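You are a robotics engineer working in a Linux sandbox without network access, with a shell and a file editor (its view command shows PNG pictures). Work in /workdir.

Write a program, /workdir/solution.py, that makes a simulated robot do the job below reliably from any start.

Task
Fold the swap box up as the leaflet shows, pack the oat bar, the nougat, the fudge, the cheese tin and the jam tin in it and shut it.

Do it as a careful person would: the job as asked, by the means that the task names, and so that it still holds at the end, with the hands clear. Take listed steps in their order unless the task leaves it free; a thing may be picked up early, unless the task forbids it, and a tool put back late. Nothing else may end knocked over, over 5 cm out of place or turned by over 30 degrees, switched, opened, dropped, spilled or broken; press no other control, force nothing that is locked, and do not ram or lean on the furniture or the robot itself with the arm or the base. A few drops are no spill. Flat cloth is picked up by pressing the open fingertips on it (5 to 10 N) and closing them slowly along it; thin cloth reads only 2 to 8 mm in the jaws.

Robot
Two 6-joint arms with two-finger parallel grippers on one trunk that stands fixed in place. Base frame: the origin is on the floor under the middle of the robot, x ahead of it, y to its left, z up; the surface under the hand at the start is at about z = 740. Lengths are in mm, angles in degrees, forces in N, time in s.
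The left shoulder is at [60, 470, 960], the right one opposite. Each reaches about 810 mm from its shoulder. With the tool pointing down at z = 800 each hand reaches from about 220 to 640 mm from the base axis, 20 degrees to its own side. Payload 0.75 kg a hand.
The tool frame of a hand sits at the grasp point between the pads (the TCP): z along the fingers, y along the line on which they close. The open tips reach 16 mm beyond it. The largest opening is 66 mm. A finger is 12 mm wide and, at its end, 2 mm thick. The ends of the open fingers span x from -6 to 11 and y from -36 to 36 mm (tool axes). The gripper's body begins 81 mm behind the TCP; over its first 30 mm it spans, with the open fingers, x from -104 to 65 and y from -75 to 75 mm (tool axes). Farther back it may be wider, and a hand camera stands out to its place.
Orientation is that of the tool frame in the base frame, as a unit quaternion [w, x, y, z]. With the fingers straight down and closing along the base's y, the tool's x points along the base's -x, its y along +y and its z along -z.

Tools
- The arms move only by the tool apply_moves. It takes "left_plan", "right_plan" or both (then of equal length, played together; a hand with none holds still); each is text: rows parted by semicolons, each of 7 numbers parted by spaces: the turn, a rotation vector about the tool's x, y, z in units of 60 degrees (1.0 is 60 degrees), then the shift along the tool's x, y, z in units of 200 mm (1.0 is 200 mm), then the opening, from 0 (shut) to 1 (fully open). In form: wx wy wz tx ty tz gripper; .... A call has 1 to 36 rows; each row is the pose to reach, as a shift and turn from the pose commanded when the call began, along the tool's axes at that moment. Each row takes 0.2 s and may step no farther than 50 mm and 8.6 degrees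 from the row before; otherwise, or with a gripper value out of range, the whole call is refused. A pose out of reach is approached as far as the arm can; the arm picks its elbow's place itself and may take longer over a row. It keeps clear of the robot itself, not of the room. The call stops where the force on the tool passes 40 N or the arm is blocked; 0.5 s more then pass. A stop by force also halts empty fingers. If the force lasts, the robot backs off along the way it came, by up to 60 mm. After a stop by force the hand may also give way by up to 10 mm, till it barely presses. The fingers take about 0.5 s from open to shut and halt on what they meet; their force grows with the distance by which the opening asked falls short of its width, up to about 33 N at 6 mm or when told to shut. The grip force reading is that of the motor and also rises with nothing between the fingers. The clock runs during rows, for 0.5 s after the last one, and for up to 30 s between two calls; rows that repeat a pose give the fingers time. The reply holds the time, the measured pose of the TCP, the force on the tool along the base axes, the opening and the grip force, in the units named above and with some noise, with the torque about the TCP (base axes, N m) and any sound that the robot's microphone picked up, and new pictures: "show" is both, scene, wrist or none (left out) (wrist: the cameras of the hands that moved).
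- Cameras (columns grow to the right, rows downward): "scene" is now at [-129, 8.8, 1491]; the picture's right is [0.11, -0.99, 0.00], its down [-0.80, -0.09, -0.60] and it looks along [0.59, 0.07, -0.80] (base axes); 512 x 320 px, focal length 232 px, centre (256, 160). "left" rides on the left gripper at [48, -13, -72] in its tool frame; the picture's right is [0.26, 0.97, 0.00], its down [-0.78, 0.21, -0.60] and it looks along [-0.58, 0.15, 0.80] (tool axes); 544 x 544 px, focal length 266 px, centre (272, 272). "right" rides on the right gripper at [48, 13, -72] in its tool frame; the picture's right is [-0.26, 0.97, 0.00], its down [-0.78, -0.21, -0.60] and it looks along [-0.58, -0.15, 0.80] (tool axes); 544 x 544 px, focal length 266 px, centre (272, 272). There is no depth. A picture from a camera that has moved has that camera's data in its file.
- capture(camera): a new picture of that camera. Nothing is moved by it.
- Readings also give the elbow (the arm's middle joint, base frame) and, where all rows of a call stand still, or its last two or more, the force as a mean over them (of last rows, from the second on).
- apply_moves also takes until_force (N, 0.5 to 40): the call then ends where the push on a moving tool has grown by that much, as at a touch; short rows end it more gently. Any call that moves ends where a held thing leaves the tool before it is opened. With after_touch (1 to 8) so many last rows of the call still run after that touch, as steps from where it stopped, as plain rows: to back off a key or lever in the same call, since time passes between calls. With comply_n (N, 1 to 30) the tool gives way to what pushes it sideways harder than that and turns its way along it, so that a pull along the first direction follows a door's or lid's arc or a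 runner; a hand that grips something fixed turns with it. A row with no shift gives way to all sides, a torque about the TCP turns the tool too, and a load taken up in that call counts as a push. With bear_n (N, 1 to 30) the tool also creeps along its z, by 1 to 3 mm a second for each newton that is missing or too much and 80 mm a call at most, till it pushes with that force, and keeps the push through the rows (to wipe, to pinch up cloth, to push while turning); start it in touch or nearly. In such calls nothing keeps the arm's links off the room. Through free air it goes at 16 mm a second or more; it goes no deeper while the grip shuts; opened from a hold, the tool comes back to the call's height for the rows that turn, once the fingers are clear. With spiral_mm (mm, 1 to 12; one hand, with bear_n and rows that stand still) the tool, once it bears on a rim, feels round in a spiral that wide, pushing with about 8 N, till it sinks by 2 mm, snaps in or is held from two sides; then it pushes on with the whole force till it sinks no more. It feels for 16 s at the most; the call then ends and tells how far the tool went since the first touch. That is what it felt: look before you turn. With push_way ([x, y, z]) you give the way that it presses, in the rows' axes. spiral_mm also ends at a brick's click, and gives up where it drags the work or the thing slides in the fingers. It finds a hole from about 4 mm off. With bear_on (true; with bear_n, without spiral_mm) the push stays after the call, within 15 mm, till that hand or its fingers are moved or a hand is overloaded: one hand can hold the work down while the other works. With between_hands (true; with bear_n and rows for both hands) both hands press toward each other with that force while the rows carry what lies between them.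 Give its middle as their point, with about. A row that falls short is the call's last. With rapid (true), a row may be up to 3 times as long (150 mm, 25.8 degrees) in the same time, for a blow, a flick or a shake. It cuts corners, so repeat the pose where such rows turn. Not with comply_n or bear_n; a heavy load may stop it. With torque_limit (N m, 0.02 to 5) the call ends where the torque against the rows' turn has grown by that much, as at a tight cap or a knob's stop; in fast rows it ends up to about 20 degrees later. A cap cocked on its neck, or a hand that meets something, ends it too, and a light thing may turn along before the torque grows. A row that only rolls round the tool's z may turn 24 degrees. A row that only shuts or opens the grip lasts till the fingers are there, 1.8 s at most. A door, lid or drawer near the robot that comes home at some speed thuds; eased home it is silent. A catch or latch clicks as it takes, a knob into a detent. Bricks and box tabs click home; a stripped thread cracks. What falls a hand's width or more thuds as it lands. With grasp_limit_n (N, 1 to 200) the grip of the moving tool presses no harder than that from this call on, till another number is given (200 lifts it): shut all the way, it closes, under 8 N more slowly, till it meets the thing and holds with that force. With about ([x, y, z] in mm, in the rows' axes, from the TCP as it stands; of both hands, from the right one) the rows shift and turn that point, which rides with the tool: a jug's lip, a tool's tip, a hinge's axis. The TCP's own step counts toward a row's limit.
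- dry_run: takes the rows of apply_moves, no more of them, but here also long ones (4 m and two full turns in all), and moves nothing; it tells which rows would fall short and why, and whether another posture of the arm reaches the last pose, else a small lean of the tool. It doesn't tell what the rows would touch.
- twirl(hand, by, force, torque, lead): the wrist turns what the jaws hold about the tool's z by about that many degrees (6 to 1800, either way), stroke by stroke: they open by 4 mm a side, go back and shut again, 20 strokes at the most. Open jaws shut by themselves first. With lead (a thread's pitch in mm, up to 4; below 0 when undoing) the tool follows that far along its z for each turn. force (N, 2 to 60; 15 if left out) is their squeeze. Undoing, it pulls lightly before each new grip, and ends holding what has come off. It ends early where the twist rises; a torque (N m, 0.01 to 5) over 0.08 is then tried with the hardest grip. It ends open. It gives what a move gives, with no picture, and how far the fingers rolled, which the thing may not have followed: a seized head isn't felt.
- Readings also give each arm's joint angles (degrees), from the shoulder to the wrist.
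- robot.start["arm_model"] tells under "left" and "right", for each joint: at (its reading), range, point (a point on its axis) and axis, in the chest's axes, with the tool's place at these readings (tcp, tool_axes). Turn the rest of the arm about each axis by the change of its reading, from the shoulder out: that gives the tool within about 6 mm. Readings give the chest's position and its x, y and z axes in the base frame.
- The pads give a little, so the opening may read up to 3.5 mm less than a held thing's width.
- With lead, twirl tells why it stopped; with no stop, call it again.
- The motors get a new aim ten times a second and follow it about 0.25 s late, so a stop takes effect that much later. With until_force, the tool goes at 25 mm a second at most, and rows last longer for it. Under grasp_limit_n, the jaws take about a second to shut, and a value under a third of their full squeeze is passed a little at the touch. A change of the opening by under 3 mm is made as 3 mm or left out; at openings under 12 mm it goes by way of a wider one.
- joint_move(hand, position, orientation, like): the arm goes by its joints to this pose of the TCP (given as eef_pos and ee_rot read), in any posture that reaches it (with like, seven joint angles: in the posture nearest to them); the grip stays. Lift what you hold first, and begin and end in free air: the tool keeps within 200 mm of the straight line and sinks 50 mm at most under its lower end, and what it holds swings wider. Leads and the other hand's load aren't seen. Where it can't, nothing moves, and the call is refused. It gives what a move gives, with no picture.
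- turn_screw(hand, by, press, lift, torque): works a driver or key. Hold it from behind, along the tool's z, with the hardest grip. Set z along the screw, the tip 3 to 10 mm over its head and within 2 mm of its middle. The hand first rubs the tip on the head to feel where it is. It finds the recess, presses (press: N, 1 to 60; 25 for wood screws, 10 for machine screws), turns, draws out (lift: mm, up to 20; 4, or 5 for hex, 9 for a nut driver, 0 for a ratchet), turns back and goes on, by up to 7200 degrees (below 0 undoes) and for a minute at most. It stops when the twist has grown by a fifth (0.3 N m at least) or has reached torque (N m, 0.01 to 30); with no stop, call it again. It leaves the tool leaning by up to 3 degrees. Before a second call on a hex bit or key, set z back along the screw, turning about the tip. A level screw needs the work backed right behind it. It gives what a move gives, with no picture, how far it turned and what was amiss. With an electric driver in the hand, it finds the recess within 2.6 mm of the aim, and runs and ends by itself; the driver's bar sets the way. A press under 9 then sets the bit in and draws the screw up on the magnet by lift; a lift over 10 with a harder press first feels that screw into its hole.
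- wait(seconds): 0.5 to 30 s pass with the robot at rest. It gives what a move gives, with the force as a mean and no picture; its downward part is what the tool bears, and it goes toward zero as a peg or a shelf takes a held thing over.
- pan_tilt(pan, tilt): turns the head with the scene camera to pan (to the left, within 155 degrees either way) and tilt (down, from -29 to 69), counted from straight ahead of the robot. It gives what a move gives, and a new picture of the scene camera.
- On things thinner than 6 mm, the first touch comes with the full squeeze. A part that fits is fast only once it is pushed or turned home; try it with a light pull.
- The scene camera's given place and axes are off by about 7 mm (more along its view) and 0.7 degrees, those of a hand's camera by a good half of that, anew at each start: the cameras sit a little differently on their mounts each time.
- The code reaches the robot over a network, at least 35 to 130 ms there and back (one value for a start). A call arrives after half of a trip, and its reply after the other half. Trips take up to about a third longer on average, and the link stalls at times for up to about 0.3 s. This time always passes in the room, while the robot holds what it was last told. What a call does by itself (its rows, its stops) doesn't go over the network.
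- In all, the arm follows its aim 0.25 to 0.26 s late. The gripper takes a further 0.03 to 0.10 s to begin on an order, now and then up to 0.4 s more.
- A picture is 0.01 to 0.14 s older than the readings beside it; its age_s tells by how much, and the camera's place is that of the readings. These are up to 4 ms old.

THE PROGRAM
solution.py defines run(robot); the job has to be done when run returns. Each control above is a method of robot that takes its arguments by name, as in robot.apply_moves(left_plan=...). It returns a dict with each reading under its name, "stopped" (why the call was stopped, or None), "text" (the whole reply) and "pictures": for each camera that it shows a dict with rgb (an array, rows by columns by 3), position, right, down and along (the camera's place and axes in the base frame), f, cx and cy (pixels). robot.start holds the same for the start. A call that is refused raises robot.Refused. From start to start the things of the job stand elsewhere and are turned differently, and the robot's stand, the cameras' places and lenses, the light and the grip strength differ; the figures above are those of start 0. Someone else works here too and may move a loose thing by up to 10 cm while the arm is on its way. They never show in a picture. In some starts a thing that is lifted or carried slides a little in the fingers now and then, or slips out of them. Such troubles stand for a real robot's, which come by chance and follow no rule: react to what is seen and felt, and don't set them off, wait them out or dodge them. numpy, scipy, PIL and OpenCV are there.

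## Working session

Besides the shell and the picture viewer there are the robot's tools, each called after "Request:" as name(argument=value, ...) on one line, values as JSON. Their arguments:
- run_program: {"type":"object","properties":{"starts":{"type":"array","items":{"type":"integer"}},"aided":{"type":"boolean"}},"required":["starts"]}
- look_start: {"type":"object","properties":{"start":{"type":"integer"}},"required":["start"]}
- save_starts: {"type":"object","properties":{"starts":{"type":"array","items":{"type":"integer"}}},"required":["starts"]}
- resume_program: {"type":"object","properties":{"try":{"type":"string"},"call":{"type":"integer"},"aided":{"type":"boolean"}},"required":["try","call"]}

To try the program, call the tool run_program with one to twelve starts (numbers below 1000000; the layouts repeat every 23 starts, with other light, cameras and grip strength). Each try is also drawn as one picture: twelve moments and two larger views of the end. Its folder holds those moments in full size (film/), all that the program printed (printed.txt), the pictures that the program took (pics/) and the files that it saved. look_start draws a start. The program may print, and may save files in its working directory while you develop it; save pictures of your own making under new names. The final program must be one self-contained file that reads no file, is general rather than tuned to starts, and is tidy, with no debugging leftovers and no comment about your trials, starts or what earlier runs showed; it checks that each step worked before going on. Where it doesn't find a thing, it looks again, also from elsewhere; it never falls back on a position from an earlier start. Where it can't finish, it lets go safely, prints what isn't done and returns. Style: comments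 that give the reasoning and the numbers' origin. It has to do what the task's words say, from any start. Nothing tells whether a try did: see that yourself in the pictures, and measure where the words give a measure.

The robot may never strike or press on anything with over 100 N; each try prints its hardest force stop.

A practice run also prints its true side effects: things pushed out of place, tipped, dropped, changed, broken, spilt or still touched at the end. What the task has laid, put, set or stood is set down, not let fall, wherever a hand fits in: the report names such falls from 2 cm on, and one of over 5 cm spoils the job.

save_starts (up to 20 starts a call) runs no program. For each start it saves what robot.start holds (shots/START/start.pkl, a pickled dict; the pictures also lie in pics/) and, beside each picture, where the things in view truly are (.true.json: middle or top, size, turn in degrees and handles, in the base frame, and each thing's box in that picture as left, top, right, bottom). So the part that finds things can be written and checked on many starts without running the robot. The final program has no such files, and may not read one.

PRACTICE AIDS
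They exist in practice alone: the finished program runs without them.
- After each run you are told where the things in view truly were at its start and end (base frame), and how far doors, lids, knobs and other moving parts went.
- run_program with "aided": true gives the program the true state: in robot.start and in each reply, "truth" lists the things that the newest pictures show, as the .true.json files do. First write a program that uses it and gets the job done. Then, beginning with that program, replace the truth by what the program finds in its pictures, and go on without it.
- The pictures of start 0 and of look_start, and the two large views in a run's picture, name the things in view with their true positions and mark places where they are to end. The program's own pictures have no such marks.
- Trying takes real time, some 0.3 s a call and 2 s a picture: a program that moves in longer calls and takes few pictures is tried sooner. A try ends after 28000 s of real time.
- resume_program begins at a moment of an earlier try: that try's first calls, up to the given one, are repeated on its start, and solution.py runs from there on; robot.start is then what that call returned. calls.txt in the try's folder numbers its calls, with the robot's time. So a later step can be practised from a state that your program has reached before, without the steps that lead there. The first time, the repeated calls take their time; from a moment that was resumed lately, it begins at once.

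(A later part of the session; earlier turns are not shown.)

```bash
cd /workdir && cat src/p2.py
```

```text
# ---------------------------------------------------------------- the box model

# The blank, in its own coordinates: u runs from the left side to the right side, v
# from the front wall to the lid. The figures are measured in pictures of it. A panel
# has its parent, a point on its hinge, the way it leads off that, and its outline.
Panel = namedtuple("Panel", "parent hinge outward outline")
CARD = 3.0
HALF_U, HALF_V = 101.5, 91.5    # from the base's middle to its hinges
WALL = 49.0
WALL_TOP = 7.0
EAR_V = 88.0                    # where the ears are hinged
LID = 172.3
WING_U = 96.0
LEFT, RIGHT, FRONT, BACK = -1, 1, -1, 1
NAME_U = {LEFT: "left", RIGHT: "right"}
NAME_V = {FRONT: "front", BACK: "back"}


def blank():
    def across(parent, *corners):
        v = corners[0][1]
        outline = list(corners) + [(-u, v) for u, v in corners[::-1]]
        return Panel(parent, (0, v), (0, np.sign(v)), outline)

    def beside(su, parent, hinge, outward, outline):
        return Panel(parent, (su * hinge[0], hinge[1]), (su * outward[0], outward[1]),
                     [(su * u, v) for u, v in outline])

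    panels = {"base": across(None, (101.5, -91.5), (101.5, 91.5))}
    for su, name in NAME_U.items():
        side = f"{name}_side"
        panels[side] = beside(su, "base", (101.5, 0), (1, 0), [
            (101.5, -88.5), (150.5, -88.5), (150.5, 88.5), (101.5, 88.5)])
        for sv, end in ((FRONT, -147), (BACK, 143.5)):
            panels[f"{name}_{NAME_V[sv]}_ear"] = beside(su, side, (125, sv * 88.5), (0, sv), [
                (104.5, sv * 88.5), (104.5, end), (138.5, end), (148.5, sv * 125),
                (148.5, sv * 88.5)])
    panels["front_wall"] = across("base", (103, -91.5), (103, -140.5))
    panels["wall_top"] = across("front_wall", (99, -140.5), (99, -147.4))
    panels["inner_wall"] = across("wall_top", (98, -147.4), (96, -193))
    panels["back_wall"] = across("base", (101.5, 91.5), (101.5, 140.7))
    panels["lid"] = across("back_wall", (97, 140.7), (97, 313))
    panels["flap"] = across("lid", (92, 313), (80, 355))
    for su, name in NAME_U.items():
        panels[f"{name}_wing"] = beside(su, "lid", (97, 230), (1, 0), [
            (97, 147), (107, 149.5), (117, 157), (126, 168), (133, 182), (137, 195),
            (137, 292), (97, 307)])
    return panels


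def outline_points(pitch=7):
    """Points round the panels: panel number, place, outward normal, and if on its hinge."""
    def along_hinge(panel, *ends):
        return panel.parent and norm((ends - np.array(panel.hinge)) @ panel.outward) < 0.1

    rows = []
    for number, (name, panel) in enumerate(PANELS.items()):
        corners = np.array(panel.outline, float)
        for a, b in zip(corners, np.roll(corners, -1, 0)):
            if any(child.parent == name and along_hinge(child, a, b) for child in PANELS.values()):
                continue
            out = unit((b - a)[::-1] * [1, -1])
            out *= np.sign(out @ (a - corners.mean(0)))
            count = max(1, int(norm(b - a) / pitch))
            rows += [(number, *(a + (b - a) * (k + 0.5) / count), *out, along_hinge(panel, a, b))
                     for k in range(count)]
    rows = np.array(rows)
    # The inner wall's two tabs stand out by the card's thickness.
    rows[(rows[:, 2] == -193) & (np.abs(np.abs(rows[:, 1]) - 55.5) < 17.5), 2] -= CARD
    return rows[:, 0].astype(int), rows[:, 1:3], rows[:, 3:5], rows[:, 5] > 0


def half_planes(outline):
    corners = np.array(outline, float)
    normals = (np.roll(corners, -1, 0) - corners)[:, ::-1] * [1, -1]
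    normals /= norm(normals)[:, None]
    normals *= np.sign(((corners - corners.mean(0)) * normals).sum(1))[:, None]
    return normals, (normals * corners).sum(1)


PANELS = blank()
NAMES = list(PANELS)
OWNER, RIM, RIM_OUT, CREASE = outline_points()
BOUNDS = [half_planes(panel.outline) for panel in PANELS.values()]
SLABS = [np.array([(u, v, z) for u, v in panel.outline for z in (-CARD / 2, CARD / 2)])
         for panel in PANELS.values()]
# A state of the box is its x, y and yaw, then the hinge angles (0 flat, 90 shut).
INDEX = {name: 3 + k for k, name in enumerate(NAMES[1:])}
STATE = 3 + len(INDEX)


class Box:
    """What is known of the box."""

    def __init__(self, state):
        self.state = np.array(state, float)
        self.origin = np.r_[state[:2], TABLE]
        self.yaw = state[2]
        self.axes = turned(Z * self.yaw)

    def __getitem__(self, hinge):
        return self.state[INDEX[hinge]]

    def bent(self, **angles):
        state = self.state.copy()
        state[[INDEX[hinge] for hinge in angles]] = list(angles.values())
        return Box(state)

    def placed(self, origin, yaw):
        return Box(np.r_[origin[:2], yaw, self.state[3:]])

    def way(self, u, v, z=0):
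        return self.axes @ [u, v, z]

    def point(self, u, v, z=0):
        return self.origin + self.way(u, v, z)

    def local(self, point):
        return (point - self.origin) @ self.axes

    def lid_frame(self, back_wall, lid):
        """The lid's hinge, the way along the lid and the normal of its inner face."""
        slope = back_wall + lid
        hinge = self.point(0, HALF_V + WALL * cos(back_wall), CARD / 2 + WALL * sin(back_wall))
        return hinge, self.way(0, cos(slope), sin(slope)), self.way(0, -sin(slope), cos(slope))


def panel_frames(state):
    """The axes and origin of each panel's middle plane."""
    axes, origins = [turned(Z * state[2])], [np.r_[state[:2], TABLE + CARD / 2]]
    for name, k in INDEX.items():
        parent, (u, v), (out_u, out_v), _ = PANELS[name]
        parent, hinge = NAMES.index(parent), np.array([u, v, 0])
        fold = turned([out_v * state[k], -out_u * state[k], 0])
        axes.append(axes[parent] @ fold)
        origins.append(axes[parent] @ (hinge - fold @ hinge) + origins[parent])
    return np.array(axes), np.array(origins)


def in_room(frames, index, local):
    """Where outline points are, given their places in their own panels."""
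    axes, origins = frames
    return np.einsum("nij,nj->ni", axes[OWNER[index]], local) + origins[OWNER[index]]


def hits(frames, eye, points, grow=0):
    """Where rays from eye meet each panel: 1 at their point, inf if they miss it."""
    found = []
    for axes, origin, (normals, limits) in zip(*frames, BOUNDS):
        start, ray = (eye - origin) @ axes, (points - eye) @ axes
        far = -start[2] / (ray[:, 2] + 1e-9)
        outside = ((start[:2] + ray[:, :2] * far[:, None]) @ normals.T - limits).max(1)
        found.append(np.where((far > 0) & (outside < grow), far, np.inf))
    return np.array(found)


def hanging_on(hinges):
    """Which outline points move with these hinges."""
    moving = set()
    for name, panel in PANELS.items():
        if name in hinges or panel.parent in moving:
            moving.add(name)
    return np.isin(OWNER, [NAMES.index(name) for name in moving])


# ------------------------------------------------------------------ the cameras

# Hue is (ln red/green, ln green/blue): shade doesn't change it, and a colour cast
# only shifts it. Card differs from the table along TAN.
TAN = np.array([0.6, 0.8], np.float32)
NOT_TAN = np.array([0.8, -0.6], np.float32)
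Edges = namedtuple("Edges", "index local pixel normal backed scale")


class Lens:
    """What is learnt about one camera.

    The scene camera's errors are a shift and a turn. A hand camera's are its arm's
    six joint offsets, the shift of the arm's foot, and the shift and turn of its
    mount. spread is their likely size, from the robot's description.
    """

    def __init__(self, name):
        self.name = name
        self.spread = np.array([6, 6, 6, 0.8, 0.8, 0.8] if name == "scene" else
                               [1, 0.5, 0.7, 2.5, 2.5, 2.5, 6, 6, 2, 3, 3, 4, 0.4, 0.4, 0.4])
        self.forget()

    def forget(self):
        self.errors = np.zeros(len(self.spread))
        self.card = self.table = None       # their hues in this camera


class View:
    """A picture, where it was taken from, and which of its pixels show card.

    slack is the small shift and turn by which this one picture may be off its
    camera's calibration. It is widest for a hand that is bent by pressing.
    """

    def __init__(self, lens, picture, q=None, pressing=False):
        self.lens, self.q = lens, q
        self.focus = picture["f"]
        self.centre = np.array([picture["cx"], picture["cy"]]) - 0.5
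        self.given = (np.array(picture["position"], float),
                      np.c_[picture["right"], picture["down"], picture["along"]])
        self.slack = np.zeros(6)
        self.spread = np.repeat((0.7, 0.05) if q is None else
                                (2.5, 1) if pressing else (1, 0.25), 3)
        self.seen = self.met = 0
        self.apply_errors()
        image = np.log(cv2.GaussianBlur(picture["rgb"].astype(np.float32), (0, 0), 0.7) + 4)
        self.light, self.hue = image.mean(2), image[..., :2] - image[..., 1:]
        if lens.card is None:
            self.learn_hues()
        self.sort_pixels()

    def apply_errors(self):
        """Place the camera, and note how its place follows from each of the errors."""
        errors, (p, R) = self.lens.errors, self.given
        if self.q is None:
            self.eye = self.pivot = p + errors[:3]
            self.axes, self.effect = turned(errors[3:]) @ R, np.eye(6)
            return
        hand, degree = self.lens.name, np.pi / 180
        read_p, read_R = forward(hand, self.q)
        true_p, true_R = forward(hand, self.q + errors[:6])
        self.pivot = true_p + errors[6:9]
        self.eye = self.pivot + true_R @ (read_R.T @ (p - read_p) + errors[9:12])
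        self.axes = true_R @ turned(errors[12:]) @ read_R.T @ R
        joints = jacobian(hand, self.q + errors[:6])
        joints[:3] *= 1000 * degree
        lever = np.cross(np.eye(3), self.eye - self.pivot) @ true_R * degree
        mount = np.block([[true_R, lever], [np.zeros((3, 3)), true_R]])
        self.effect = np.c_[joints, np.eye(6)[:, :3], mount]

    def camera(self, nudge=0):
        slack = self.slack + nudge
        turn = turned(slack[3:])
        return self.pivot + turn @ (self.eye - self.pivot) + slack[:3], turn @ self.axes

    def project(self, points, nudge=0):
        eye, axes = self.camera(nudge)
        ray = (points - eye) @ axes
        return self.centre + self.focus * ray[..., :2] / np.maximum(ray[..., 2:], 1)

    @staticmethod
    def sample(image, pixels):
        """The image's values at an array of pixels, 0 outside it."""
        pixels = pixels.astype(np.float32)
        return cv2.remap(image, pixels[..., 0], pixels[..., 1], cv2.INTER_LINEAR)

    def learn_hues(self):
        """In front of the robot, all that isn't dark is either card or table."""
        pixels = self.project(grid((410, 125, TABLE), (160, 275), 5))[None]
        hue, light = self.sample(self.hue, pixels)[0], self.sample(self.light, pixels)[0]
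        hue = hue[light > np.percentile(light, 90) - 0.9]
        tan = hue @ TAN > np.percentile(hue @ TAN, (8, 92)).mean()
        if tan.all() or not tan.any():
            raise Trouble("the blank isn't in view")
        self.lens.card, self.lens.table = np.median(hue[tan], 0), np.median(hue[~tan], 0)

    def sort_pixels(self):
        """card is 1 on card. free is 0 on the dark arms, which may hide anything."""
        off = self.hue - self.lens.card
        tan = off @ TAN / ((self.lens.card - self.lens.table) @ TAN)    # -1 on the table
        card = (np.clip(1 + tan, 0, 1) * np.clip(3 - 2.5 * tan, 0, 1)
                * np.clip(2 - np.abs(off @ NOT_TAN) / 0.1, 0, 1))
        sure = card > 0.85
        usual = np.percentile(self.light[sure], 60) if sure.any() else self.light.mean()
        self.card = (card * np.clip((self.light - usual + 1.3) / 0.3, 0, 1)).astype(np.float32)
        dark = ((self.card < 0.6) & (self.light < usual - 0.2)).astype(np.uint8)
        dark = cv2.morphologyEx(dark, cv2.MORPH_OPEN, np.ones((4, 4)))
        self.free = 1 - cv2.dilate(dark, np.ones((5, 5))).astype(np.float32)
        self.vote = (2 * self.card - 1) * self.free

    def cover(self, frames):
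        """The pixels of card less those of table that the model covers."""
        mask = np.zeros(self.vote[::2, ::2].shape, np.uint8)
        eye, axes = self.camera()
        for panel_axes, origin, slab in zip(*frames, SLABS):
            corners = slab @ panel_axes.T + origin
            if ((corners - eye) @ axes[:, 2]).min() > 15:
                pixels = np.round(self.project(corners) * 8).astype(np.int32)
                cv2.fillConvexPoly(mask, cv2.convexHull(pixels), 1, shift=4)
        return 4 * (mask * self.vote[::2, ::2]).sum()

    def edges(self, frames, pick=True, cropped=True):
        """The outline points that the box doesn't hide from this camera.

        backed are those with more of the box behind them; scale is in mm a pixel.
        """
        index = np.flatnonzero(pick & (OWNER >= 0))
        eye, camera_axes = self.camera()
        axes = frames[0][OWNER[index]]
        out, up = np.einsum("nij,nj->ni", axes[:, :, :2], RIM_OUT[index]), axes[:, :, 2]
        # Of the card's two faces, take the one whose edge makes the outline.
        local = np.c_[RIM[index], np.zeros(len(index))]
        sight = in_room(frames, index, local) - eye
        far_edge = np.where(CREASE[index], 1, np.sign((sight * out).sum(1)))
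        local[:, 2] = -CARD / 2 * np.sign((sight * up).sum(1)) * far_edge
        points = in_room(frames, index, local)
        pixel, depth = self.project(points), (points - eye) @ camera_axes[:, 2]
        along = self.project(points + np.cross(up, out)) - pixel
        normal = along[:, ::-1] * [1, -1] / (norm(along)[:, None] + 1e-9)
        normal *= np.sign((normal * (self.project(points + out) - pixel)).sum(1))[:, None]

        nearest = hits(frames, eye, points, grow=1)
        nearest[OWNER[index], np.arange(len(index))] = np.inf
        scale = depth / self.focus
        shown = (depth > 20) & (nearest.min(0) > 1 - 5 / norm(sight))
        shown &= norm(along) * scale > 0.25         # not seen end on
        if cropped:
            shown &= (np.abs(pixel - self.centre) < self.centre).all(1)
        beyond = pixel + normal * np.minimum(3, 5 / scale)[:, None]     # 3 pixels or 5 mm
        beyond = np.c_[(beyond - self.centre) / self.focus, np.ones(len(index))]
        backed = np.isfinite(hits(frames, eye, eye + beyond @ camera_axes.T)).any(0)
        shown &= ~(backed & CREASE[index])          # a crease shows only against the table
        return Edges(*(a[shown] for a in (index, local, pixel, normal, backed, scale)))

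    def response(self, edges, reach):
        """Edge strength (0 to 1) within reach pixels of each point, and where it counts.

        An edge against the table is a step in hue, one against card a step in light.
        """
        steps = np.arange(-reach - 2, reach + 3)[:, None]
        line = edges.pixel[:, None] + edges.normal[:, None] * steps
        aside = (edges.normal[:, ::-1] * [1.5, -1.5])[:, None]
        card, light, free = (np.mean([self.sample(image, line + k * aside) for k in (-1, 0, 1)], 0)
                             for image in (self.card, self.light, self.free))

        def fall(a):
            return (a[:, :-4] + a[:, 1:-3] - a[:, 3:-1] - a[:, 4:]) / 2

        outer = np.clip(fall(card) / 0.8, 0, 1)
        inner = np.tanh(np.abs(fall(light)) / 0.2) * np.minimum(card[:, :-4], card[:, 4:])
        clear = np.minimum(free[:, :-4], free[:, 4:]) > 0.9
        return np.where(edges.backed[:, None], inner, outer) * clear, clear


def grid(middle, half, pitch):
    """Points on a level grid that reaches half to either side of middle."""
    x, y = (np.arange(-h, h + 0.1, pitch) for h in half)
    return np.stack(np.meshgrid(x, y, 0), -1).reshape(-1, 3) + middle


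# ------------------------------------------------------------- finding the box

def find(view, state, span=140, swing=45):
    """Search widely for the place with card inside the outline and table outside."""
    frames = panel_frames(state)
    edges = view.edges(frames, cropped=False)
    outer = np.flatnonzero(~edges.backed)[::2]
    if len(outer) == 0:
        return state
    middle = np.r_[state[:2], 0]
    points = in_room(frames, edges.index[outer], edges.local[outer]) - middle
    places = grid(middle, (span, span), 8)
    reach = 12 / np.median(edges.scale)
    vote = cv2.GaussianBlur(view.vote, (0, 0), reach / 2)
    out = edges.normal[outer] * reach
    turns, marks = np.arange(-swing, swing + 1, 3.0), []
    for turn in turns:
        pixels = view.project(points @ turned(Z * turn).T + places[:, None])
        marks.append((view.sample(vote, pixels - out) - view.sample(vote, pixels + out)).mean(1))
    turn, place = np.unravel_index(np.argmax(marks), (len(turns), len(places)))
    return np.r_[places[place, :2], state[2] + turns[turn], state[3:]]


def match_edges(view, edges, reach):
    """For each point: the way (mm) to the best edge near it, its weight and its noise.

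    The view also notes how much of the outer outline is seen, and how much is met.
    """
    wide = int(np.clip(round(reach / np.median(edges.scale)), 2, 40))
    strength, clear = view.response(edges, wide)
    # Card against card is faint, and trusted only once the fit is close.
    strength[edges.backed] *= 0.6 if reach <= 8 else 0
    steps = np.arange(-wide, wide + 1)
    best = (strength * np.exp(-0.5 * (steps / wide) ** 2))[:, 1:-1].argmax(1) + 1
    before, peak, after = (strength[np.arange(len(best)), best + k] for k in (-1, 0, 1))
    fine = np.clip((after - before) / (2 * np.maximum(2 * peak - before - after, 1e-3)), -1, 1)
    miss = (steps[best] + fine) * edges.scale
    noise = np.hypot(0.6 * edges.scale, np.where(edges.backed, 1.5, 0.6))
    seen = ~edges.backed & clear[:, wide]
    view.seen = seen.sum()
    view.met = (seen & (peak > 0.2) & (np.abs(miss) < 2 + noise)).sum()
    return miss, (peak > 0.2) * peak / (2 * noise) ** 2, noise


def fit(views, start, spread, reaches=(16, 12, 8, 5, 3, 3), pick=True, lenses=()):
    """Pull the model's edges onto the pictures' by robust least squares.

    The unknowns are the parts of the state that have a spread, each view's slack and
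    the errors of the given lenses. Each round looks for edges within its reach (mm).
    """
    state, free = np.array(start, float), np.flatnonzero(spread)
    spreads = [spread[free]] + [v.spread for v in views] + [lens.spread for lens in lenses]
    ends = np.cumsum([len(part) for part in spreads])
    column = dict(zip([*views, *lenses], map(slice, ends, ends[1:])))
    prior, nudge = 1 / np.concatenate(spreads) ** 2, 0.01

    for reach in reaches:
        frames = panel_frames(state)
        nudged = [panel_frames(state + nudge * np.eye(STATE)[k]) for k in free]
        rows = [np.zeros((0, len(prior) + 3))]
        for view in views:
            edges = view.edges(frames, pick)
            view.seen = view.met = 0
            if len(edges.index) < 3:
                continue
            points = in_room(frames, *edges[:2])
            pixels = [view.project(in_room(other, *edges[:2])) for other in nudged]
            pixels += [view.project(points, nudge * way) for way in np.eye(6)]
            rates = (((pixels - edges.pixel) * edges.normal).sum(2) * edges.scale / nudge).T
            J = np.zeros((len(points), len(prior)))
            J[:, :len(free)], J[:, column[view]] = rates[:, :-6], rates[:, -6:]
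            if view.lens in column:
                J[:, column[view.lens]] = rates[:, -6:] @ view.effect
            rows.append(np.c_[(J, *match_edges(view, edges, reach))])
        rows = np.concatenate(rows)
        J, (miss, weight, noise) = rows[:, :-3], rows[:, -3:].T
        so_far = np.concatenate([(state - start)[free]] + [v.slack for v in views]
                                + [lens.errors for lens in lenses])
        step = np.zeros(len(prior))
        for allowed in reach / np.arange(1, 5):
            misfit = (miss - J @ step) / np.maximum(allowed, 1.5 * noise)
            weighted = J.T * weight / (1 + misfit ** 2) ** 2
            step = np.linalg.solve(weighted @ J + np.diag(prior), weighted @ miss - prior * so_far)
        state[free] += step[:len(free)]
        for lens in lenses:
            lens.errors = lens.errors + step[column[lens]]
        for view in views:
            view.slack = view.slack + step[column[view]]
            view.apply_errors()
    return state


def agreement(views):
    """The share of the outline that the last fit has met; little seen counts as poor."""
    return sum(view.met for view in views) / max(60, sum(view.seen for view in views))


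def likeness(views, state, pick):
    """How well a state explains the pictures, in units of about one edge point."""
    frames, mark = panel_frames(state), 0
    # Over the box, the lid's edges line up with the walls' and prove nothing.
    pick = pick & (state[INDEX["back_wall"]] < 75)
    for view in views:
        scale = norm(view.eye - frames[1][0]) / view.focus
        trust = min(1, 1.5 / scale)         # a far camera blurs what it sees
        mark += trust * view.cover(frames) * scale ** 2 / 150
        edges = view.edges(frames, pick)
        if len(edges.index):
            strength, clear = view.response(edges, 2)
            strength = (strength * [0.6, 0.9, 1, 0.9, 0.6]).max(1)
            mark += trust * ((strength - np.where(edges.backed, 0.25, 0.3)) * clear[:, 2]).sum()
    return mark


def sweep(views, state, hinge):
    """Try a hinge through its whole range. It takes clear evidence to leave the start."""
    low = -60 if hinge.endswith("ear") else -10 if hinge in ("wall_top", "lid") else 0
    angles = np.arange(low, 111, 2.5)
    states = np.tile(state, (len(angles), 1))
    states[:, INDEX[hinge]] = angles
    pick = hanging_on([hinge])
    marks = [likeness(views, other, pick) for other in states]
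    return states[np.argmax(marks + 4 * np.exp(-0.5 * ((angles - state[INDEX[hinge]]) / 8) ** 2))]


def measure(views, box, expected):
    """The box as the pictures show it, after work on the expected hinges.

    Hinges in a row hide each other's errors, so they are searched twice: from where
    the work should have left them, and from where they were before it.
    """
    for view in views:
        view.slack = np.zeros(6)
    spread = np.r_[10, 10, 3, np.zeros(len(INDEX))]
    box = Box(fit(views, box.state, spread, pick=~hanging_on(expected)))
    hoped = box.bent(**expected).state
    starts = [hoped]
    if len(expected) > 1 and np.abs(hoped - box.state).max() > 15:
        starts.append(box.state)
    for hinge in expected:
        starts = [sweep(views, state, hinge) for state in starts]
        spread[INDEX[hinge]] = 3
    marks = [likeness(views, state, hanging_on(expected)) for state in starts]
    best = starts[-1] if marks[-1] > marks[0] + 4 else starts[0]
    return Box(fit(views, best, spread, (4, 3, 3)))


# ----------------------------------------------------------- finding the things

# size: the top's length and width. hue: relative to the table's. ink: how the print in
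# the top's middle changes light and hue. grip: a force that doesn't dent it (food
# dents from 7 N on). slot: its place (u, v) in the box. The bars go side by side at
# the back and the tins in front of them, which leaves 15 mm along the sides for the
# wings and 10 mm along the front for the flap.
Thing = namedtuple("Thing", "name size hue ink grip slot")
Sighting = namedtuple("Sighting", "top heading mark")
THINGS = [Thing("oat bar", (92, 34), (-0.08, 0.30), (0.5, 0, 0), 5, (-57, 35)),
          Thing("nougat", (80, 32), (0.70, 0.13), (0.1, -0.5, 0), 5, (57, 36)),
          Thing("fudge", (70, 40), (0.02, 0.06), (-0.35, 0, 0), 5, (0, 42)),
          Thing("cheese tin", (52, 52), (0.16, 0.70), (-0.1, 0, 0), 10, (-45, -44)),
          Thing("jam tin", (52, 52), (-0.02, -0.06), (-0.22, 0, 0), 10, (45, -44))]
THING_HEIGHT = 18.0     # all five, to within a millimetre


def is_tin(thing):
    return thing.size[0] == thing.size[1]


def top_outline(thing, heading):
    """Points round a thing's top, from its middle, and their outward normals."""
    length, width = np.array(thing.size) / 2
    if is_tin(thing):
        # What stands out is the label, inside a rim 2 mm wide.
        normals = np.array([(cos(a), sin(a), 0) for a in range(0, 360, 18)])
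        return normals * (width - 2), normals
    rows = [(k * length, t * width, 0, k, 0, 0) for k in (-1, 1) for t in np.linspace(-.75, .75, 4)]
    rows += [(t * length, k * width, 0, 0, k, 0) for k in (-1, 1) for t in np.linspace(-.9, .9, 6)]
    return [part @ turned(Z * heading).T for part in np.hsplit(np.array(rows), 2)]


def sight(view, thing, middle, half):
    """The best place for a thing's top within half of middle, with a mark up to 1.

    Just inside its outline a top has the thing's hue. Across the outline that hue
    ends, or the light falls: side faces and the shade round them are darker. The
    mark is the share of the outline at which this holds, provided that there is
    print in the middle.
    """
    hue, ink = np.array(thing.hue), np.array(thing.ink)
    tone = np.dstack([view.light, view.hue - view.lens.table]).astype(np.float32)
    # Sheen and shade make a hue paler or deeper, but hardly change it otherwise.
    off = (tone[..., 1:] - hue) @ np.c_[unit(hue), unit(hue)[::-1] * [1, -1]]
    like = np.exp(-0.5 * norm(off / (0.05 + np.array([0.45, 0.12]) * norm(hue))) ** 2)
    if ink[0] < 0:      # dark print is on a light label, and the fingers are grey too
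        like *= view.light > np.percentile(view.light, 90) - 1.3
    like = like.astype(np.float32)

    def marks(places, heading, gap):
        points, normals = top_outline(thing, heading)
        inside, outside = (view.project(places[:, None] + points + normals * k * gap)
                           for k in (-1, 1))
        rim, beyond = view.sample(tone, inside), view.sample(tone, outside)
        fall = rim - beyond
        step = np.maximum(fall[..., 0] / 0.12, fall[..., 1:] @ hue / (hue @ hue / 4 + 0.01))
        outline = view.sample(like, inside) * np.tanh(step) * (beyond[..., 0] > 0)
        core = view.project(places[:, None] + np.r_[points[::2] * 0.2, points[1::2] * 0.4])
        printed = (view.sample(tone, core) - np.median(rim, 1)[:, None]) @ ink / (ink @ ink)
        return outline.mean(1) * np.clip(2.5 * np.clip(printed, 0, 1.5).mean(1), 0, 1)

    heading = 90
    for pitch, swing, turn, gap in ((4, 90, 7.5, 3.5), (1, 6, 1.5, 2)):
        places = grid(middle, half, pitch)
        if pitch > 1:       # leave out the places that have nothing of that hue
            near = view.sample(cv2.blur(like, (15, 15)), view.project(places)[:, None])[:, 0]
            places = places[near >= min(0.1, near.max())]
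        headings = heading + (np.zeros(1) if is_tin(thing) else np.arange(-swing, swing + 1, turn))
        table = np.array([marks(places, candidate, gap) for candidate in headings])
        turn, place = np.unravel_index(table.argmax(), table.shape)
        middle, heading, half = places[place], headings[turn], (5, 5)
    return Sighting(middle, heading, table.max())
```

```bash
cd /workdir && cat src/p4.py | head -400
```

```text
# A crease resists with about 0.31 N m. It springs all the way back from the first 16
# degrees, and keeps 0.59 of what it is bent beyond them. So a panel that is to stand
# square by itself has to be bent to about 165 degrees.
CREASE_TORQUE = 310.0   # N mm


class Job(Hands):
    """The leaflet's steps. Each method named in steps makes one try and looks at the result."""

    def __init__(self, robot):
        super().__init__(robot)
        self.finished = set()   # hinges felt to have gone all the way, and packed things
        self.sightings = {}

    def steps(self):
        """What is to be done, in order: its name, its test, and one try at it."""
        def over(hinge, angle, felt=False):
            return lambda: self.box[hinge] > angle and (not felt or hinge in self.finished)

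        yield "finding the blank", lambda: self.box is not None, self.calibrate
        for su in (RIGHT, LEFT):
            name = f"{NAME_U[su]}_side"
            # From a side that leans out farther, the ears would bar the inner wall.
            yield name, over(name, 79), partial(self.side, su)
        for su, sv in product((LEFT, RIGHT), (BACK, FRONT)):
            name = f"{NAME_U[su]}_{NAME_V[sv]}_ear"
            yield name, over(name, 80, felt=True), partial(self.ear, su, sv)
        yield "front wall", over("front_wall", 27), self.front_wall
        yield "inner wall", self.is_locked, self.inner_wall
        yield "back wall", over("back_wall", 18), self.back_wall
        for su in (RIGHT, LEFT):
            name = f"{NAME_U[su]}_wing"
            yield name, over(name, 75, felt=True), partial(self.wing, su)
        yield "flap", over("flap", 35), self.flap
        for thing in THINGS:
            yield (f"packing the {thing.name}", partial(self.finished.__contains__, thing.name),
                   partial(self.pack, thing))
        yield "shutting the lid", self.is_shut, self.shut

    def achieve(self, done, attempt, tries=8):
        troubled = False
        for tried in range(tries + 1):
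            try:
                if troubled:
                    self.recover()
                    troubled = False
                if done():
                    return True
                if tried < tries:
                    attempt()
            except Trouble as trouble:
                print(f"Backing off: {trouble}")
                troubled = True
        return False

    def leave(self):
        """Let go, and take both hands well away from the box."""
        self.back_off()
        for arm in (self.right, self.left):
            try:
                self.park(arm)
            except Trouble as trouble:
                print(f"The {arm.hand} hand stays where it is: {trouble}")

    # The sides

    def side(self, su):
        name, arm = NAME_U[su], self.left
        self.brace(HOLD_SIDE[su], ABOVE[su], AT_SIDE[su])
        angle = self.box[f"{name}_side"]
        # The right side is the far one: there the hand leans out, and sags more.
        far = su == RIGHT
        if angle < 4:
            self.expected = {f"{name}_side": 8}
            section = Section(self.box, arm, (su * HALF_U, -15), (su, 0), -su, lean=20 * far)
            self.prise(section, WALL, push=13, lift=4 if far else 2)
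        else:
            # Folded so far over, the side bends its ears back against the base.
            self.expected = {f"{name}_side": 89, f"{name}_front_ear": -39, f"{name}_back_ear": -39}
            section = Section(self.box, arm, (su * HALF_U, 35), (su, 0), -su, lean=12 * far)
            self.fold_over(section, angle)
        self.look(ABOVE[su])

    def prise(self, section, length, push, lift=0):
        """Lift a flat panel by friction on its cut edge, so that it stays up by 8 degrees.

        No finger gets under card that lies flat, but one pushed against the edge
        carries it up along its arc, while the other hand takes that push.
        """
        arm, holder, out = section.arm, section.arm.other, section.out
        self.reach(arm, section.pose(length + 6, 12))
        arm.land(3)
        holder.bear(18, side=out * 3, settle=3, bear_on=True)
        arm.bear(5, section.pose(length - 1, section.tip()[1]), side=-out * 8, step=1.5, settle=4)
        # The tip has to leave the table slowly, or it jumps off the 3 mm edge.
        d, z, t = section.tip()
        arm.go(*[section.pose(d, z + up, t=t) for up in (0, 0, 0, .3, .6, .9, 1.2, 1.5, 2, 2.5, 3)],
               load=-out * 8)
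        if push > 9:
            holder.bear(18, side=out * (push - 5), settle=3, bear_on=True)
        arm.go(STAY, STAY, STAY, STAY, load=-out * push)
        d, _, t = section.tip()
        hinge, held = d - length, holder.tip()
        for first, last in ((5, 18), (20, 27), (28, 34)):
            # The upward force that, together with the push, makes the crease's torque.
            up = (CREASE_TORQUE / length - push * sin(0.9 * last)) / cos(0.9 * last)
            angles = np.linspace(first, last, int((last - first) * length / 90) + 2)
            arm.go(*[section.pose(hinge + length * cos(a), z + length * sin(a), t=t) for a in angles],
                   load=-out * push + Z * (up + lift))
            slid = (holder.tip() - held) @ out
            if norm(section.tip()[:2] - [hinge + slid, z]) < length - 9:
                break       # the tip is off the edge
        holder.bear(17, side=out * 3, settle=1, bear_on=True)
        arm.go(section.pose(length + 8, section.tip()[1] + 4), load=0, step=4)
        arm.go(section.pose(length + 8, 50))
        arm.take_height()
        holder.bear(17, Pose(holder.pose.p), settle=2, bear_on=True)

    def fold_over(self, section, start):
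        """Get a finger under a lifted side, and fold that right over onto the base."""
        arm, holder, out = section.arm, section.arm.other, section.out
        low = CARD / 2 + 5 * sin(section.lean)      # a leaning tip touches with its corner

        def behind(angle, radius, opening=30):
            return section.pose(radius * cos(angle) + CARD / 2 * sin(angle),
                                low + radius * sin(angle) - CARD / 2 * cos(angle), 0, opening)

        self.reach(arm, section.pose(WALL + 6, 12, 11))
        arm.land(3)
        table = section.tip()[1]
        holder.bear(18, side=out * 3, settle=2, bear_on=True)
        # At first the edge rides on the finger's face, with the tip this far below it.
        under = min(12, WALL * sin(start))
        arm.go(section.pose(WALL * cos(start), table + WALL * sin(start) - under + 1, 11),
               STAY, STAY, load=-out * 7, step=2 if start < 25 else 5)
        arm.go(*[section.pose(WALL * cos(a), table + WALL * sin(a) - np.interp(a, (30, 65), (under, 14)),
                              np.interp(a, (40, 75), (11, 0)))
                 for a in np.arange(min(start, 60) + 3, 66, 4)], load=-out * 7 + Z * 2)
        # The jaws close meanwhile, to keep the idle finger off the other hand.
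        arm.go(behind(75, 35, OPEN), behind(90, 35, 55), behind(110, 37, 40), step=8, load=-out * 5)
        arm.go(*[behind(a, 40) for a in (120, 130, 140, 150)], step=8, load=-out * 4 - Z * 10)
        for press, angle in ((16, 152), (21, 160), (25, 163)):
            arm.bear(press, Pose(np.r_[behind(angle, 42).p[:2], arm.want.p[2]]), step=3)
            d, z, _ = section.tip()
            if not 0 < bearing(d, z - low) < 158:
                break
        arm.bear(10, settle=4)
        arm.go(*[behind(a, 38) for a in np.linspace(163, 70, 6)], section.pose(30, 65, 0, 30),
               step=15, load=0)
        arm.take_height()
        holder.bear(17, Pose(holder.pose.p), settle=2, bear_on=True)

    # The ears and the wings. They hang on panels that give way to a push, so they are
    # first twisted in the jaws, and then squeezed flat against those panels.

    def ear(self, su, sv):
        side, name = f"{NAME_U[su]}_side", f"{NAME_U[su]}_{NAME_V[sv]}_ear"
        self.brace(HOLD_EAR[su, sv], ABOVE[su], AT_EARS[su])
        box = self.box
        if box[name] < 55:
            self.expected = {side: 87, name: 76}
            self.twist_ear(su, sv, box[name], box[side])
        else:
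            self.expected = {side: 87, name: 93}
            self.squeeze(name, box.point(su * HALF_U, sv * EAR_V, 48), Z, box.way(0, sv),
                         box.way(-su, 0), radius=34, start=72)
        self.look(ABOVE[su])

    def twist_ear(self, su, sv, start, side):
        arm, box = self.left, self.box

        def pinch(angle, opening=0, up=0, side=88, lean=10):
            # The hand leans along the ear, which keeps its wrist still, over the hinge.
            hinge = box.way(su * cos(side), 0, sin(side))
            ear, jaws = (turned(hinge * su * sv * a) @ box.way(0, sv)
                         for a in (angle, max(angle, -20) + 90))    # the tool can't roll farther
            axes = turned(jaws * su * sv * -lean) @ frame(-hinge, -sv * jaws)
            point = box.point(su * HALF_U, sv * EAR_V) + hinge * (25 + up) + ear * 35
            return stretched(arm.hand, tip_at(point, axes, opening))

        self.reach(arm, pinch(start, 36, 35, side))
        arm.go(pinch(start, 36, 0, side), step=12)
        self.pinch_card(arm)
        angles = np.linspace(start, 162, int((162 - start) / 6.5))[1:]
        # The ear clears the flat wall below it by 1.5 mm: it is carried high and nose up.
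        arm.go(*[pinch(a, up=3, lean=13) for a in angles if a < 45], turn=8.2, load=Z * 3)
        if arm.pose.w > 7:
            raise Trouble("the ear has caught and is prising the jaws open")
        arm.go(*[pinch(a) for a in angles if a >= 45], turn=8.2, load=0)
        arm.go(*[pinch(a) for a in np.linspace(162, 92, 10)[1:]], pinch(90, 24), STAY,
               pinch(90, 24, 35), pinch(90, 24, 70), turn=8.2)

    @staticmethod
    def pinch_card(arm):
        arm.grip(0)
        if not 0.8 < arm.pose.w < 6:        # one layer reads about 2 mm
            raise Trouble("no card is in the jaws")

    def best_roll(self, arm, path):
        """The jaws work either way round: choose the way with the most room."""
        def margin(roll):
            rolled = [Pose(p, R @ roll, w) for p, R, w in path]
            body = min((middles[10:, 2] - radii[10:]).min()
                       for middles, radii in (spheres(arm.hand, pose) for pose in rolled))
            return min(arm.room(rolled), arm.gap(rolled), body - TABLE - 50)

        return max((np.eye(3), turned(Z * 180)), key=margin)

    def squeeze(self, name, end, toward, flat, inward, radius, start, lean=0, offset=0, aside=0):
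        """Catch a half folded tab and its panel between the fingers, and shut them.

        end is the end of the hinge and toward leads along that to the hand. The tab
        points along flat at 0 degrees and along inward at 90. Fingertips are given in
        these two directions, the one behind the panel first. The hand leans inward by
        lean, works offset farther in, and comes and goes by way of aside.
        """
        arm, roll = self.left, np.eye(3)

        def fingers(back, front, up=-28, opening=None, leant=1, out=0, shift=offset):
            back, front = (end + toward * up + flat * (a + out) + inward * (b + shift)
                           for a, b in (back, front))
            axes = frame(inward * sin(lean * leant) - toward * cos(lean * leant), front - back)
            opening = min(OPEN, norm(front - back)) if opening is None else opening
            return stretched(arm.hand, tip_at((back + front) / 2, axes @ roll, opening))

        def on_tab(angle):
            return radius * cos(angle) + CARD * sin(angle), radius * sin(angle) - CARD * cos(angle)

        edge, panel = on_tab(start)[0], (-radius, -CARD)
        first, last = ((-10, -32), (edge + 20, radius - 7)), (panel, (-radius, 15))
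        roll = self.best_roll(arm, [fingers(*first, out=aside), fingers(*last)])
        self.reach(arm, fingers(*first, 45, OPEN, out=aside, shift=0))
        arm.go(fingers(*first, opening=OPEN, out=aside, shift=0),
               fingers(*first, opening=OPEN, shift=0), step=15)
        arm.go(fingers((-14, -5), (edge + 18, radius - 3)), step=6, turn=5)
        arm.drive(fingers((-20, -5), on_tab(92)), fingers(panel, on_tab(125), leant=0.5),
                  step=6, turn=5, within=5, most=8)
        arm.go(fingers(panel, on_tab(145), opening=0, leant=0), fingers(*last, opening=0, leant=0),
               STAY, STAY, STAY, load=0, grasp_limit_n=200)
        if 2.5 < arm.pose.w < 9:            # two layers read 3 to 6 mm
            self.finished.add(name)
        wide = partial(fingers, (0, -30), (0, 36), leant=0, shift=0)
        arm.go(fingers(*last, opening=30, leant=0), wide(), wide(out=aside), wide(55, out=aside),
               step=15)

    def wing(self, su):
        name, arm = f"{NAME_U[su]}_wing", self.left
        self.carry(AT_LID[su])
        self.brace(HOLD_LID, OVER_LID)
        box = self.box
        hinge, along, inward = box.lid_frame(box["back_wall"], box["lid"])
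        flat, roll = box.way(su, 0), np.eye(3)
        hinge = hinge + flat * WING_U

        def pinch(angle, opening=0, up=146):
            point = hinge + along * up + (flat * cos(angle) + inward * sin(angle)) * 26
            return tip_at(point, frame(-along, flat * sin(angle) - inward * cos(angle)) @ roll, opening)

        start = box[name]
        self.expected = {"back_wall": box["back_wall"], name: 60 if start < 40 else 92}
        if start < 40:
            roll = self.best_roll(arm, [pinch(a) for a in np.linspace(start, 125, 5)])
            self.reach(arm, pinch(start, OPEN, 205))
            arm.go(pinch(start, OPEN), step=15)
            self.pinch_card(arm)
            arm.go(*[pinch(a) for a in np.linspace(start, 125, 18)[1:]], turn=8.2)
            arm.go(*[pinch(a) for a in np.linspace(125, 70, 8)[1:]], pinch(70, 30), STAY,
                   pinch(70, 30, 195), turn=8.2)
        else:       # the flap is in the way from above, so the hand comes in from the side
            self.squeeze(name, hinge + along * 170, along, flat, inward, radius=25, start=60,
                         lean=3, offset=10, aside=24)
        self.look(OVER_LID)

    # The front wall

    def before_front(self, d, z, opening, tilt, finger=-1):
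        """The right hand with a fingertip d before the front hinge. Finger -1 is the outer one."""
        axes = self.astride(0, tilt).R
        return tip_at(self.box.point(0, -HALF_V - d, z), axes, opening, finger)

    def front_wall(self):
        """Bend the front wall up, with the wall top and the inner wall still in line with it."""
        arm, length = self.right, 101.5
        self.brace(HOLD_FRONT, FROM_FRONT, AT_FRONT)
        if self.box["front_wall"] < 4:
            self.expected = {"front_wall": 9}
            self.prise(Section(self.box, arm, (0, -HALF_V), (0, -1), -1), length, push=8)
        else:
            self.expected = {"front_wall": 33}
            fork = partial(self.before_front, opening=50, tilt=38)
            self.reach(arm, fork(length + 7, 14))
            arm.land(3)
            table = self.box.local(arm.tip(-1))[2]
            arm.go(fork(length + 7, table + 1), fork(96, table + 1), fork(90, table + 6),
                   load=self.box.way(0, 2), step=5)
            # The finger slides in toward the hinge as it rises, to bend that crease alone.
            arm.go(*[fork(r * cos(a), r * sin(a)) for a, r in
                     ((15, 86), (30, 78), (45, 62), (60, 46), (72, 42), (82, 42))], step=8)
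            arm.go(fork(35, 30), fork(95, 30), fork(130, 60), load=0, step=15)
            arm.take_height()
        self.look(FROM_FRONT)

    def is_locked(self):
        return self.link.clicks >= 2 and self.box["front_wall"] > 80

    def inner_wall(self):
        """Roll the inner wall over the ears, until both its tabs click into the base."""
        arm = self.right
        self.brace(HOLD_FRONT, FROM_FRONT, AT_LOCK)
        wall, top, inner = (self.box[hinge] for hinge in ("front_wall", "wall_top", "inner_wall"))
        self.expected = {"front_wall": 89, "wall_top": 82, "inner_wall": 97}
        if wall > 75 and top + inner > 140:
            self.reach(arm, self.astride(12, 0, -83, 36))
        else:
            self.roll_inner_wall(wall, top, wall + top + inner)
        arm.go(self.astride(12, 0, -81, 29), self.astride(5, 0, -81, 29), step=6, load=0)
        arm.land()
        arm.bear(3)
        # Squeezing the foot of the walls and rocking the hand works the tabs to their slots.
        z = self.box.local(arm.tip())[2] + 1
        arm.go(self.astride(z, -6, -84), STAY, STAY, STAY, load=0, grasp_limit_n=200)
        for tilt in (6, -10, 6, -10, 10, -12):
            if self.link.clicks < 2:
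                arm.go(self.astride(z, tilt, -87), turn=4)
        arm.go(self.astride(z, 0, -87))
        arm.go(Pose(w=30), STAY, STAY, self.astride(66, 0, -87, 30))
        if self.link.clicks >= 2:
            # The inner wall is now out of sight, and holds ears and sides square.
            square = {hinge: 90 for hinge in INDEX if hinge.endswith(("side", "front_ear"))}
            self.box = self.box.bent(**self.expected, **square)
            self.expected = {"front_wall": 89}
        self.look(FROM_FRONT)

    def roll_inner_wall(self, wall, top, slope):
        """The inner finger leads the inner wall round, and the outer one backs the front wall.

        slope is the inner wall's angle to the table. The ears stop the wall top at 97
        degrees and the sides stop the front wall at 90, so each crease bends in turn.
        """
        arm = self.right

        def on_inner(wall, top, slope, radius=32, off=2.5):
            bends = np.array([wall, wall + top, slope, slope - 90])
            lengths = np.array([WALL, WALL_TOP, radius, off])
            return np.array([lengths @ cos(bends), CARD / 2 + lengths @ sin(bends)])

        def leading(wall, top, slope):
            return self.before_front(*on_inner(wall, top, slope), 20 + wall / 3, 35, finger=1)

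        def backing(wall, off=2.5):
            return self.before_front(33 * cos(wall) + off * sin(wall),
                                     CARD / 2 + 33 * sin(wall) - off * cos(wall), OPEN, 45)

        # The outer fingertip's place, the wall top's angle, the slope and the inner radius.
        stages = [((14, 44), 45, 148, 32), ((7, 36), 75, 179, 32),
                  ((5, 26), 97, 215, 33), ((5, 18), 97, 245, 36)]
        if slope - wall < 30:
            outside = on_inner(wall, top, slope, off=10) + [30, 0]
            self.reach(arm, self.before_front(*outside, 20, 35, finger=1))
            arm.go(leading(wall, top, slope), leading(max(wall, 55), max(top, 8), max(slope, 71)),
                   leading(75, max(top, 8), max(slope, 91)), leading(90, max(top, 14), max(slope, 116)),
                   step=8, load=self.box.way(0, 3))
        else:       # creases that have been bent before can't raise the front wall
            behind = backing(wall, off=8)
            self.reach(arm, moved(behind, -65 * behind.R[:, 2]))
            arm.go(behind, *[backing(a) for a in np.linspace(wall, 88, 4)], step=8,
                   load=self.box.way(0, 3))
            stages = stages[1:]
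        for outer, top, slope, radius in stages:
            span = on_inner(90, top, slope, radius) - outer
            arm.drive(self.before_front(*outer, norm(span), bearing(-span[0], span[1])),
                      step=5, load=self.box.way(0, sin(slope), cos(slope)) * 6, most=14)

    # The back wall and the flap

    def from_behind(self, point, slope, opening=OPEN, finger=1):
        """The left hand, pointing down a panel of that slope. Finger 1 is the one below it."""
        axes = frame(-self.box.way(0, cos(slope), sin(slope)), self.box.way(0, sin(slope), -cos(slope)))
        return tip_at(point, axes, opening, finger)

    def back_wall(self):
        """Tip the box forward to lift the lid, fork that, and raise the back wall with it.

        The long lid bends the back wall's crease before its own. That one is left
        unbent until the end: once it is soft, the lid would fold too early.
        """
        left, right = self.left, self.right
        self.carry(AT_LID[RIGHT])
        self.park(left)
        self.pinch_wall(40)
        box, grip = self.box, self.astride(20, u=40)
        self.expected = {"back_wall": 28}

        def tipped(angle):
            turn, edge = turned(box.way(angle, 0)), box.point(0, -HALF_V - CARD / 2)
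            return Pose(edge + turn @ (grip.p - edge), turn @ grip.R, 0)

        def lifting(slope):
```

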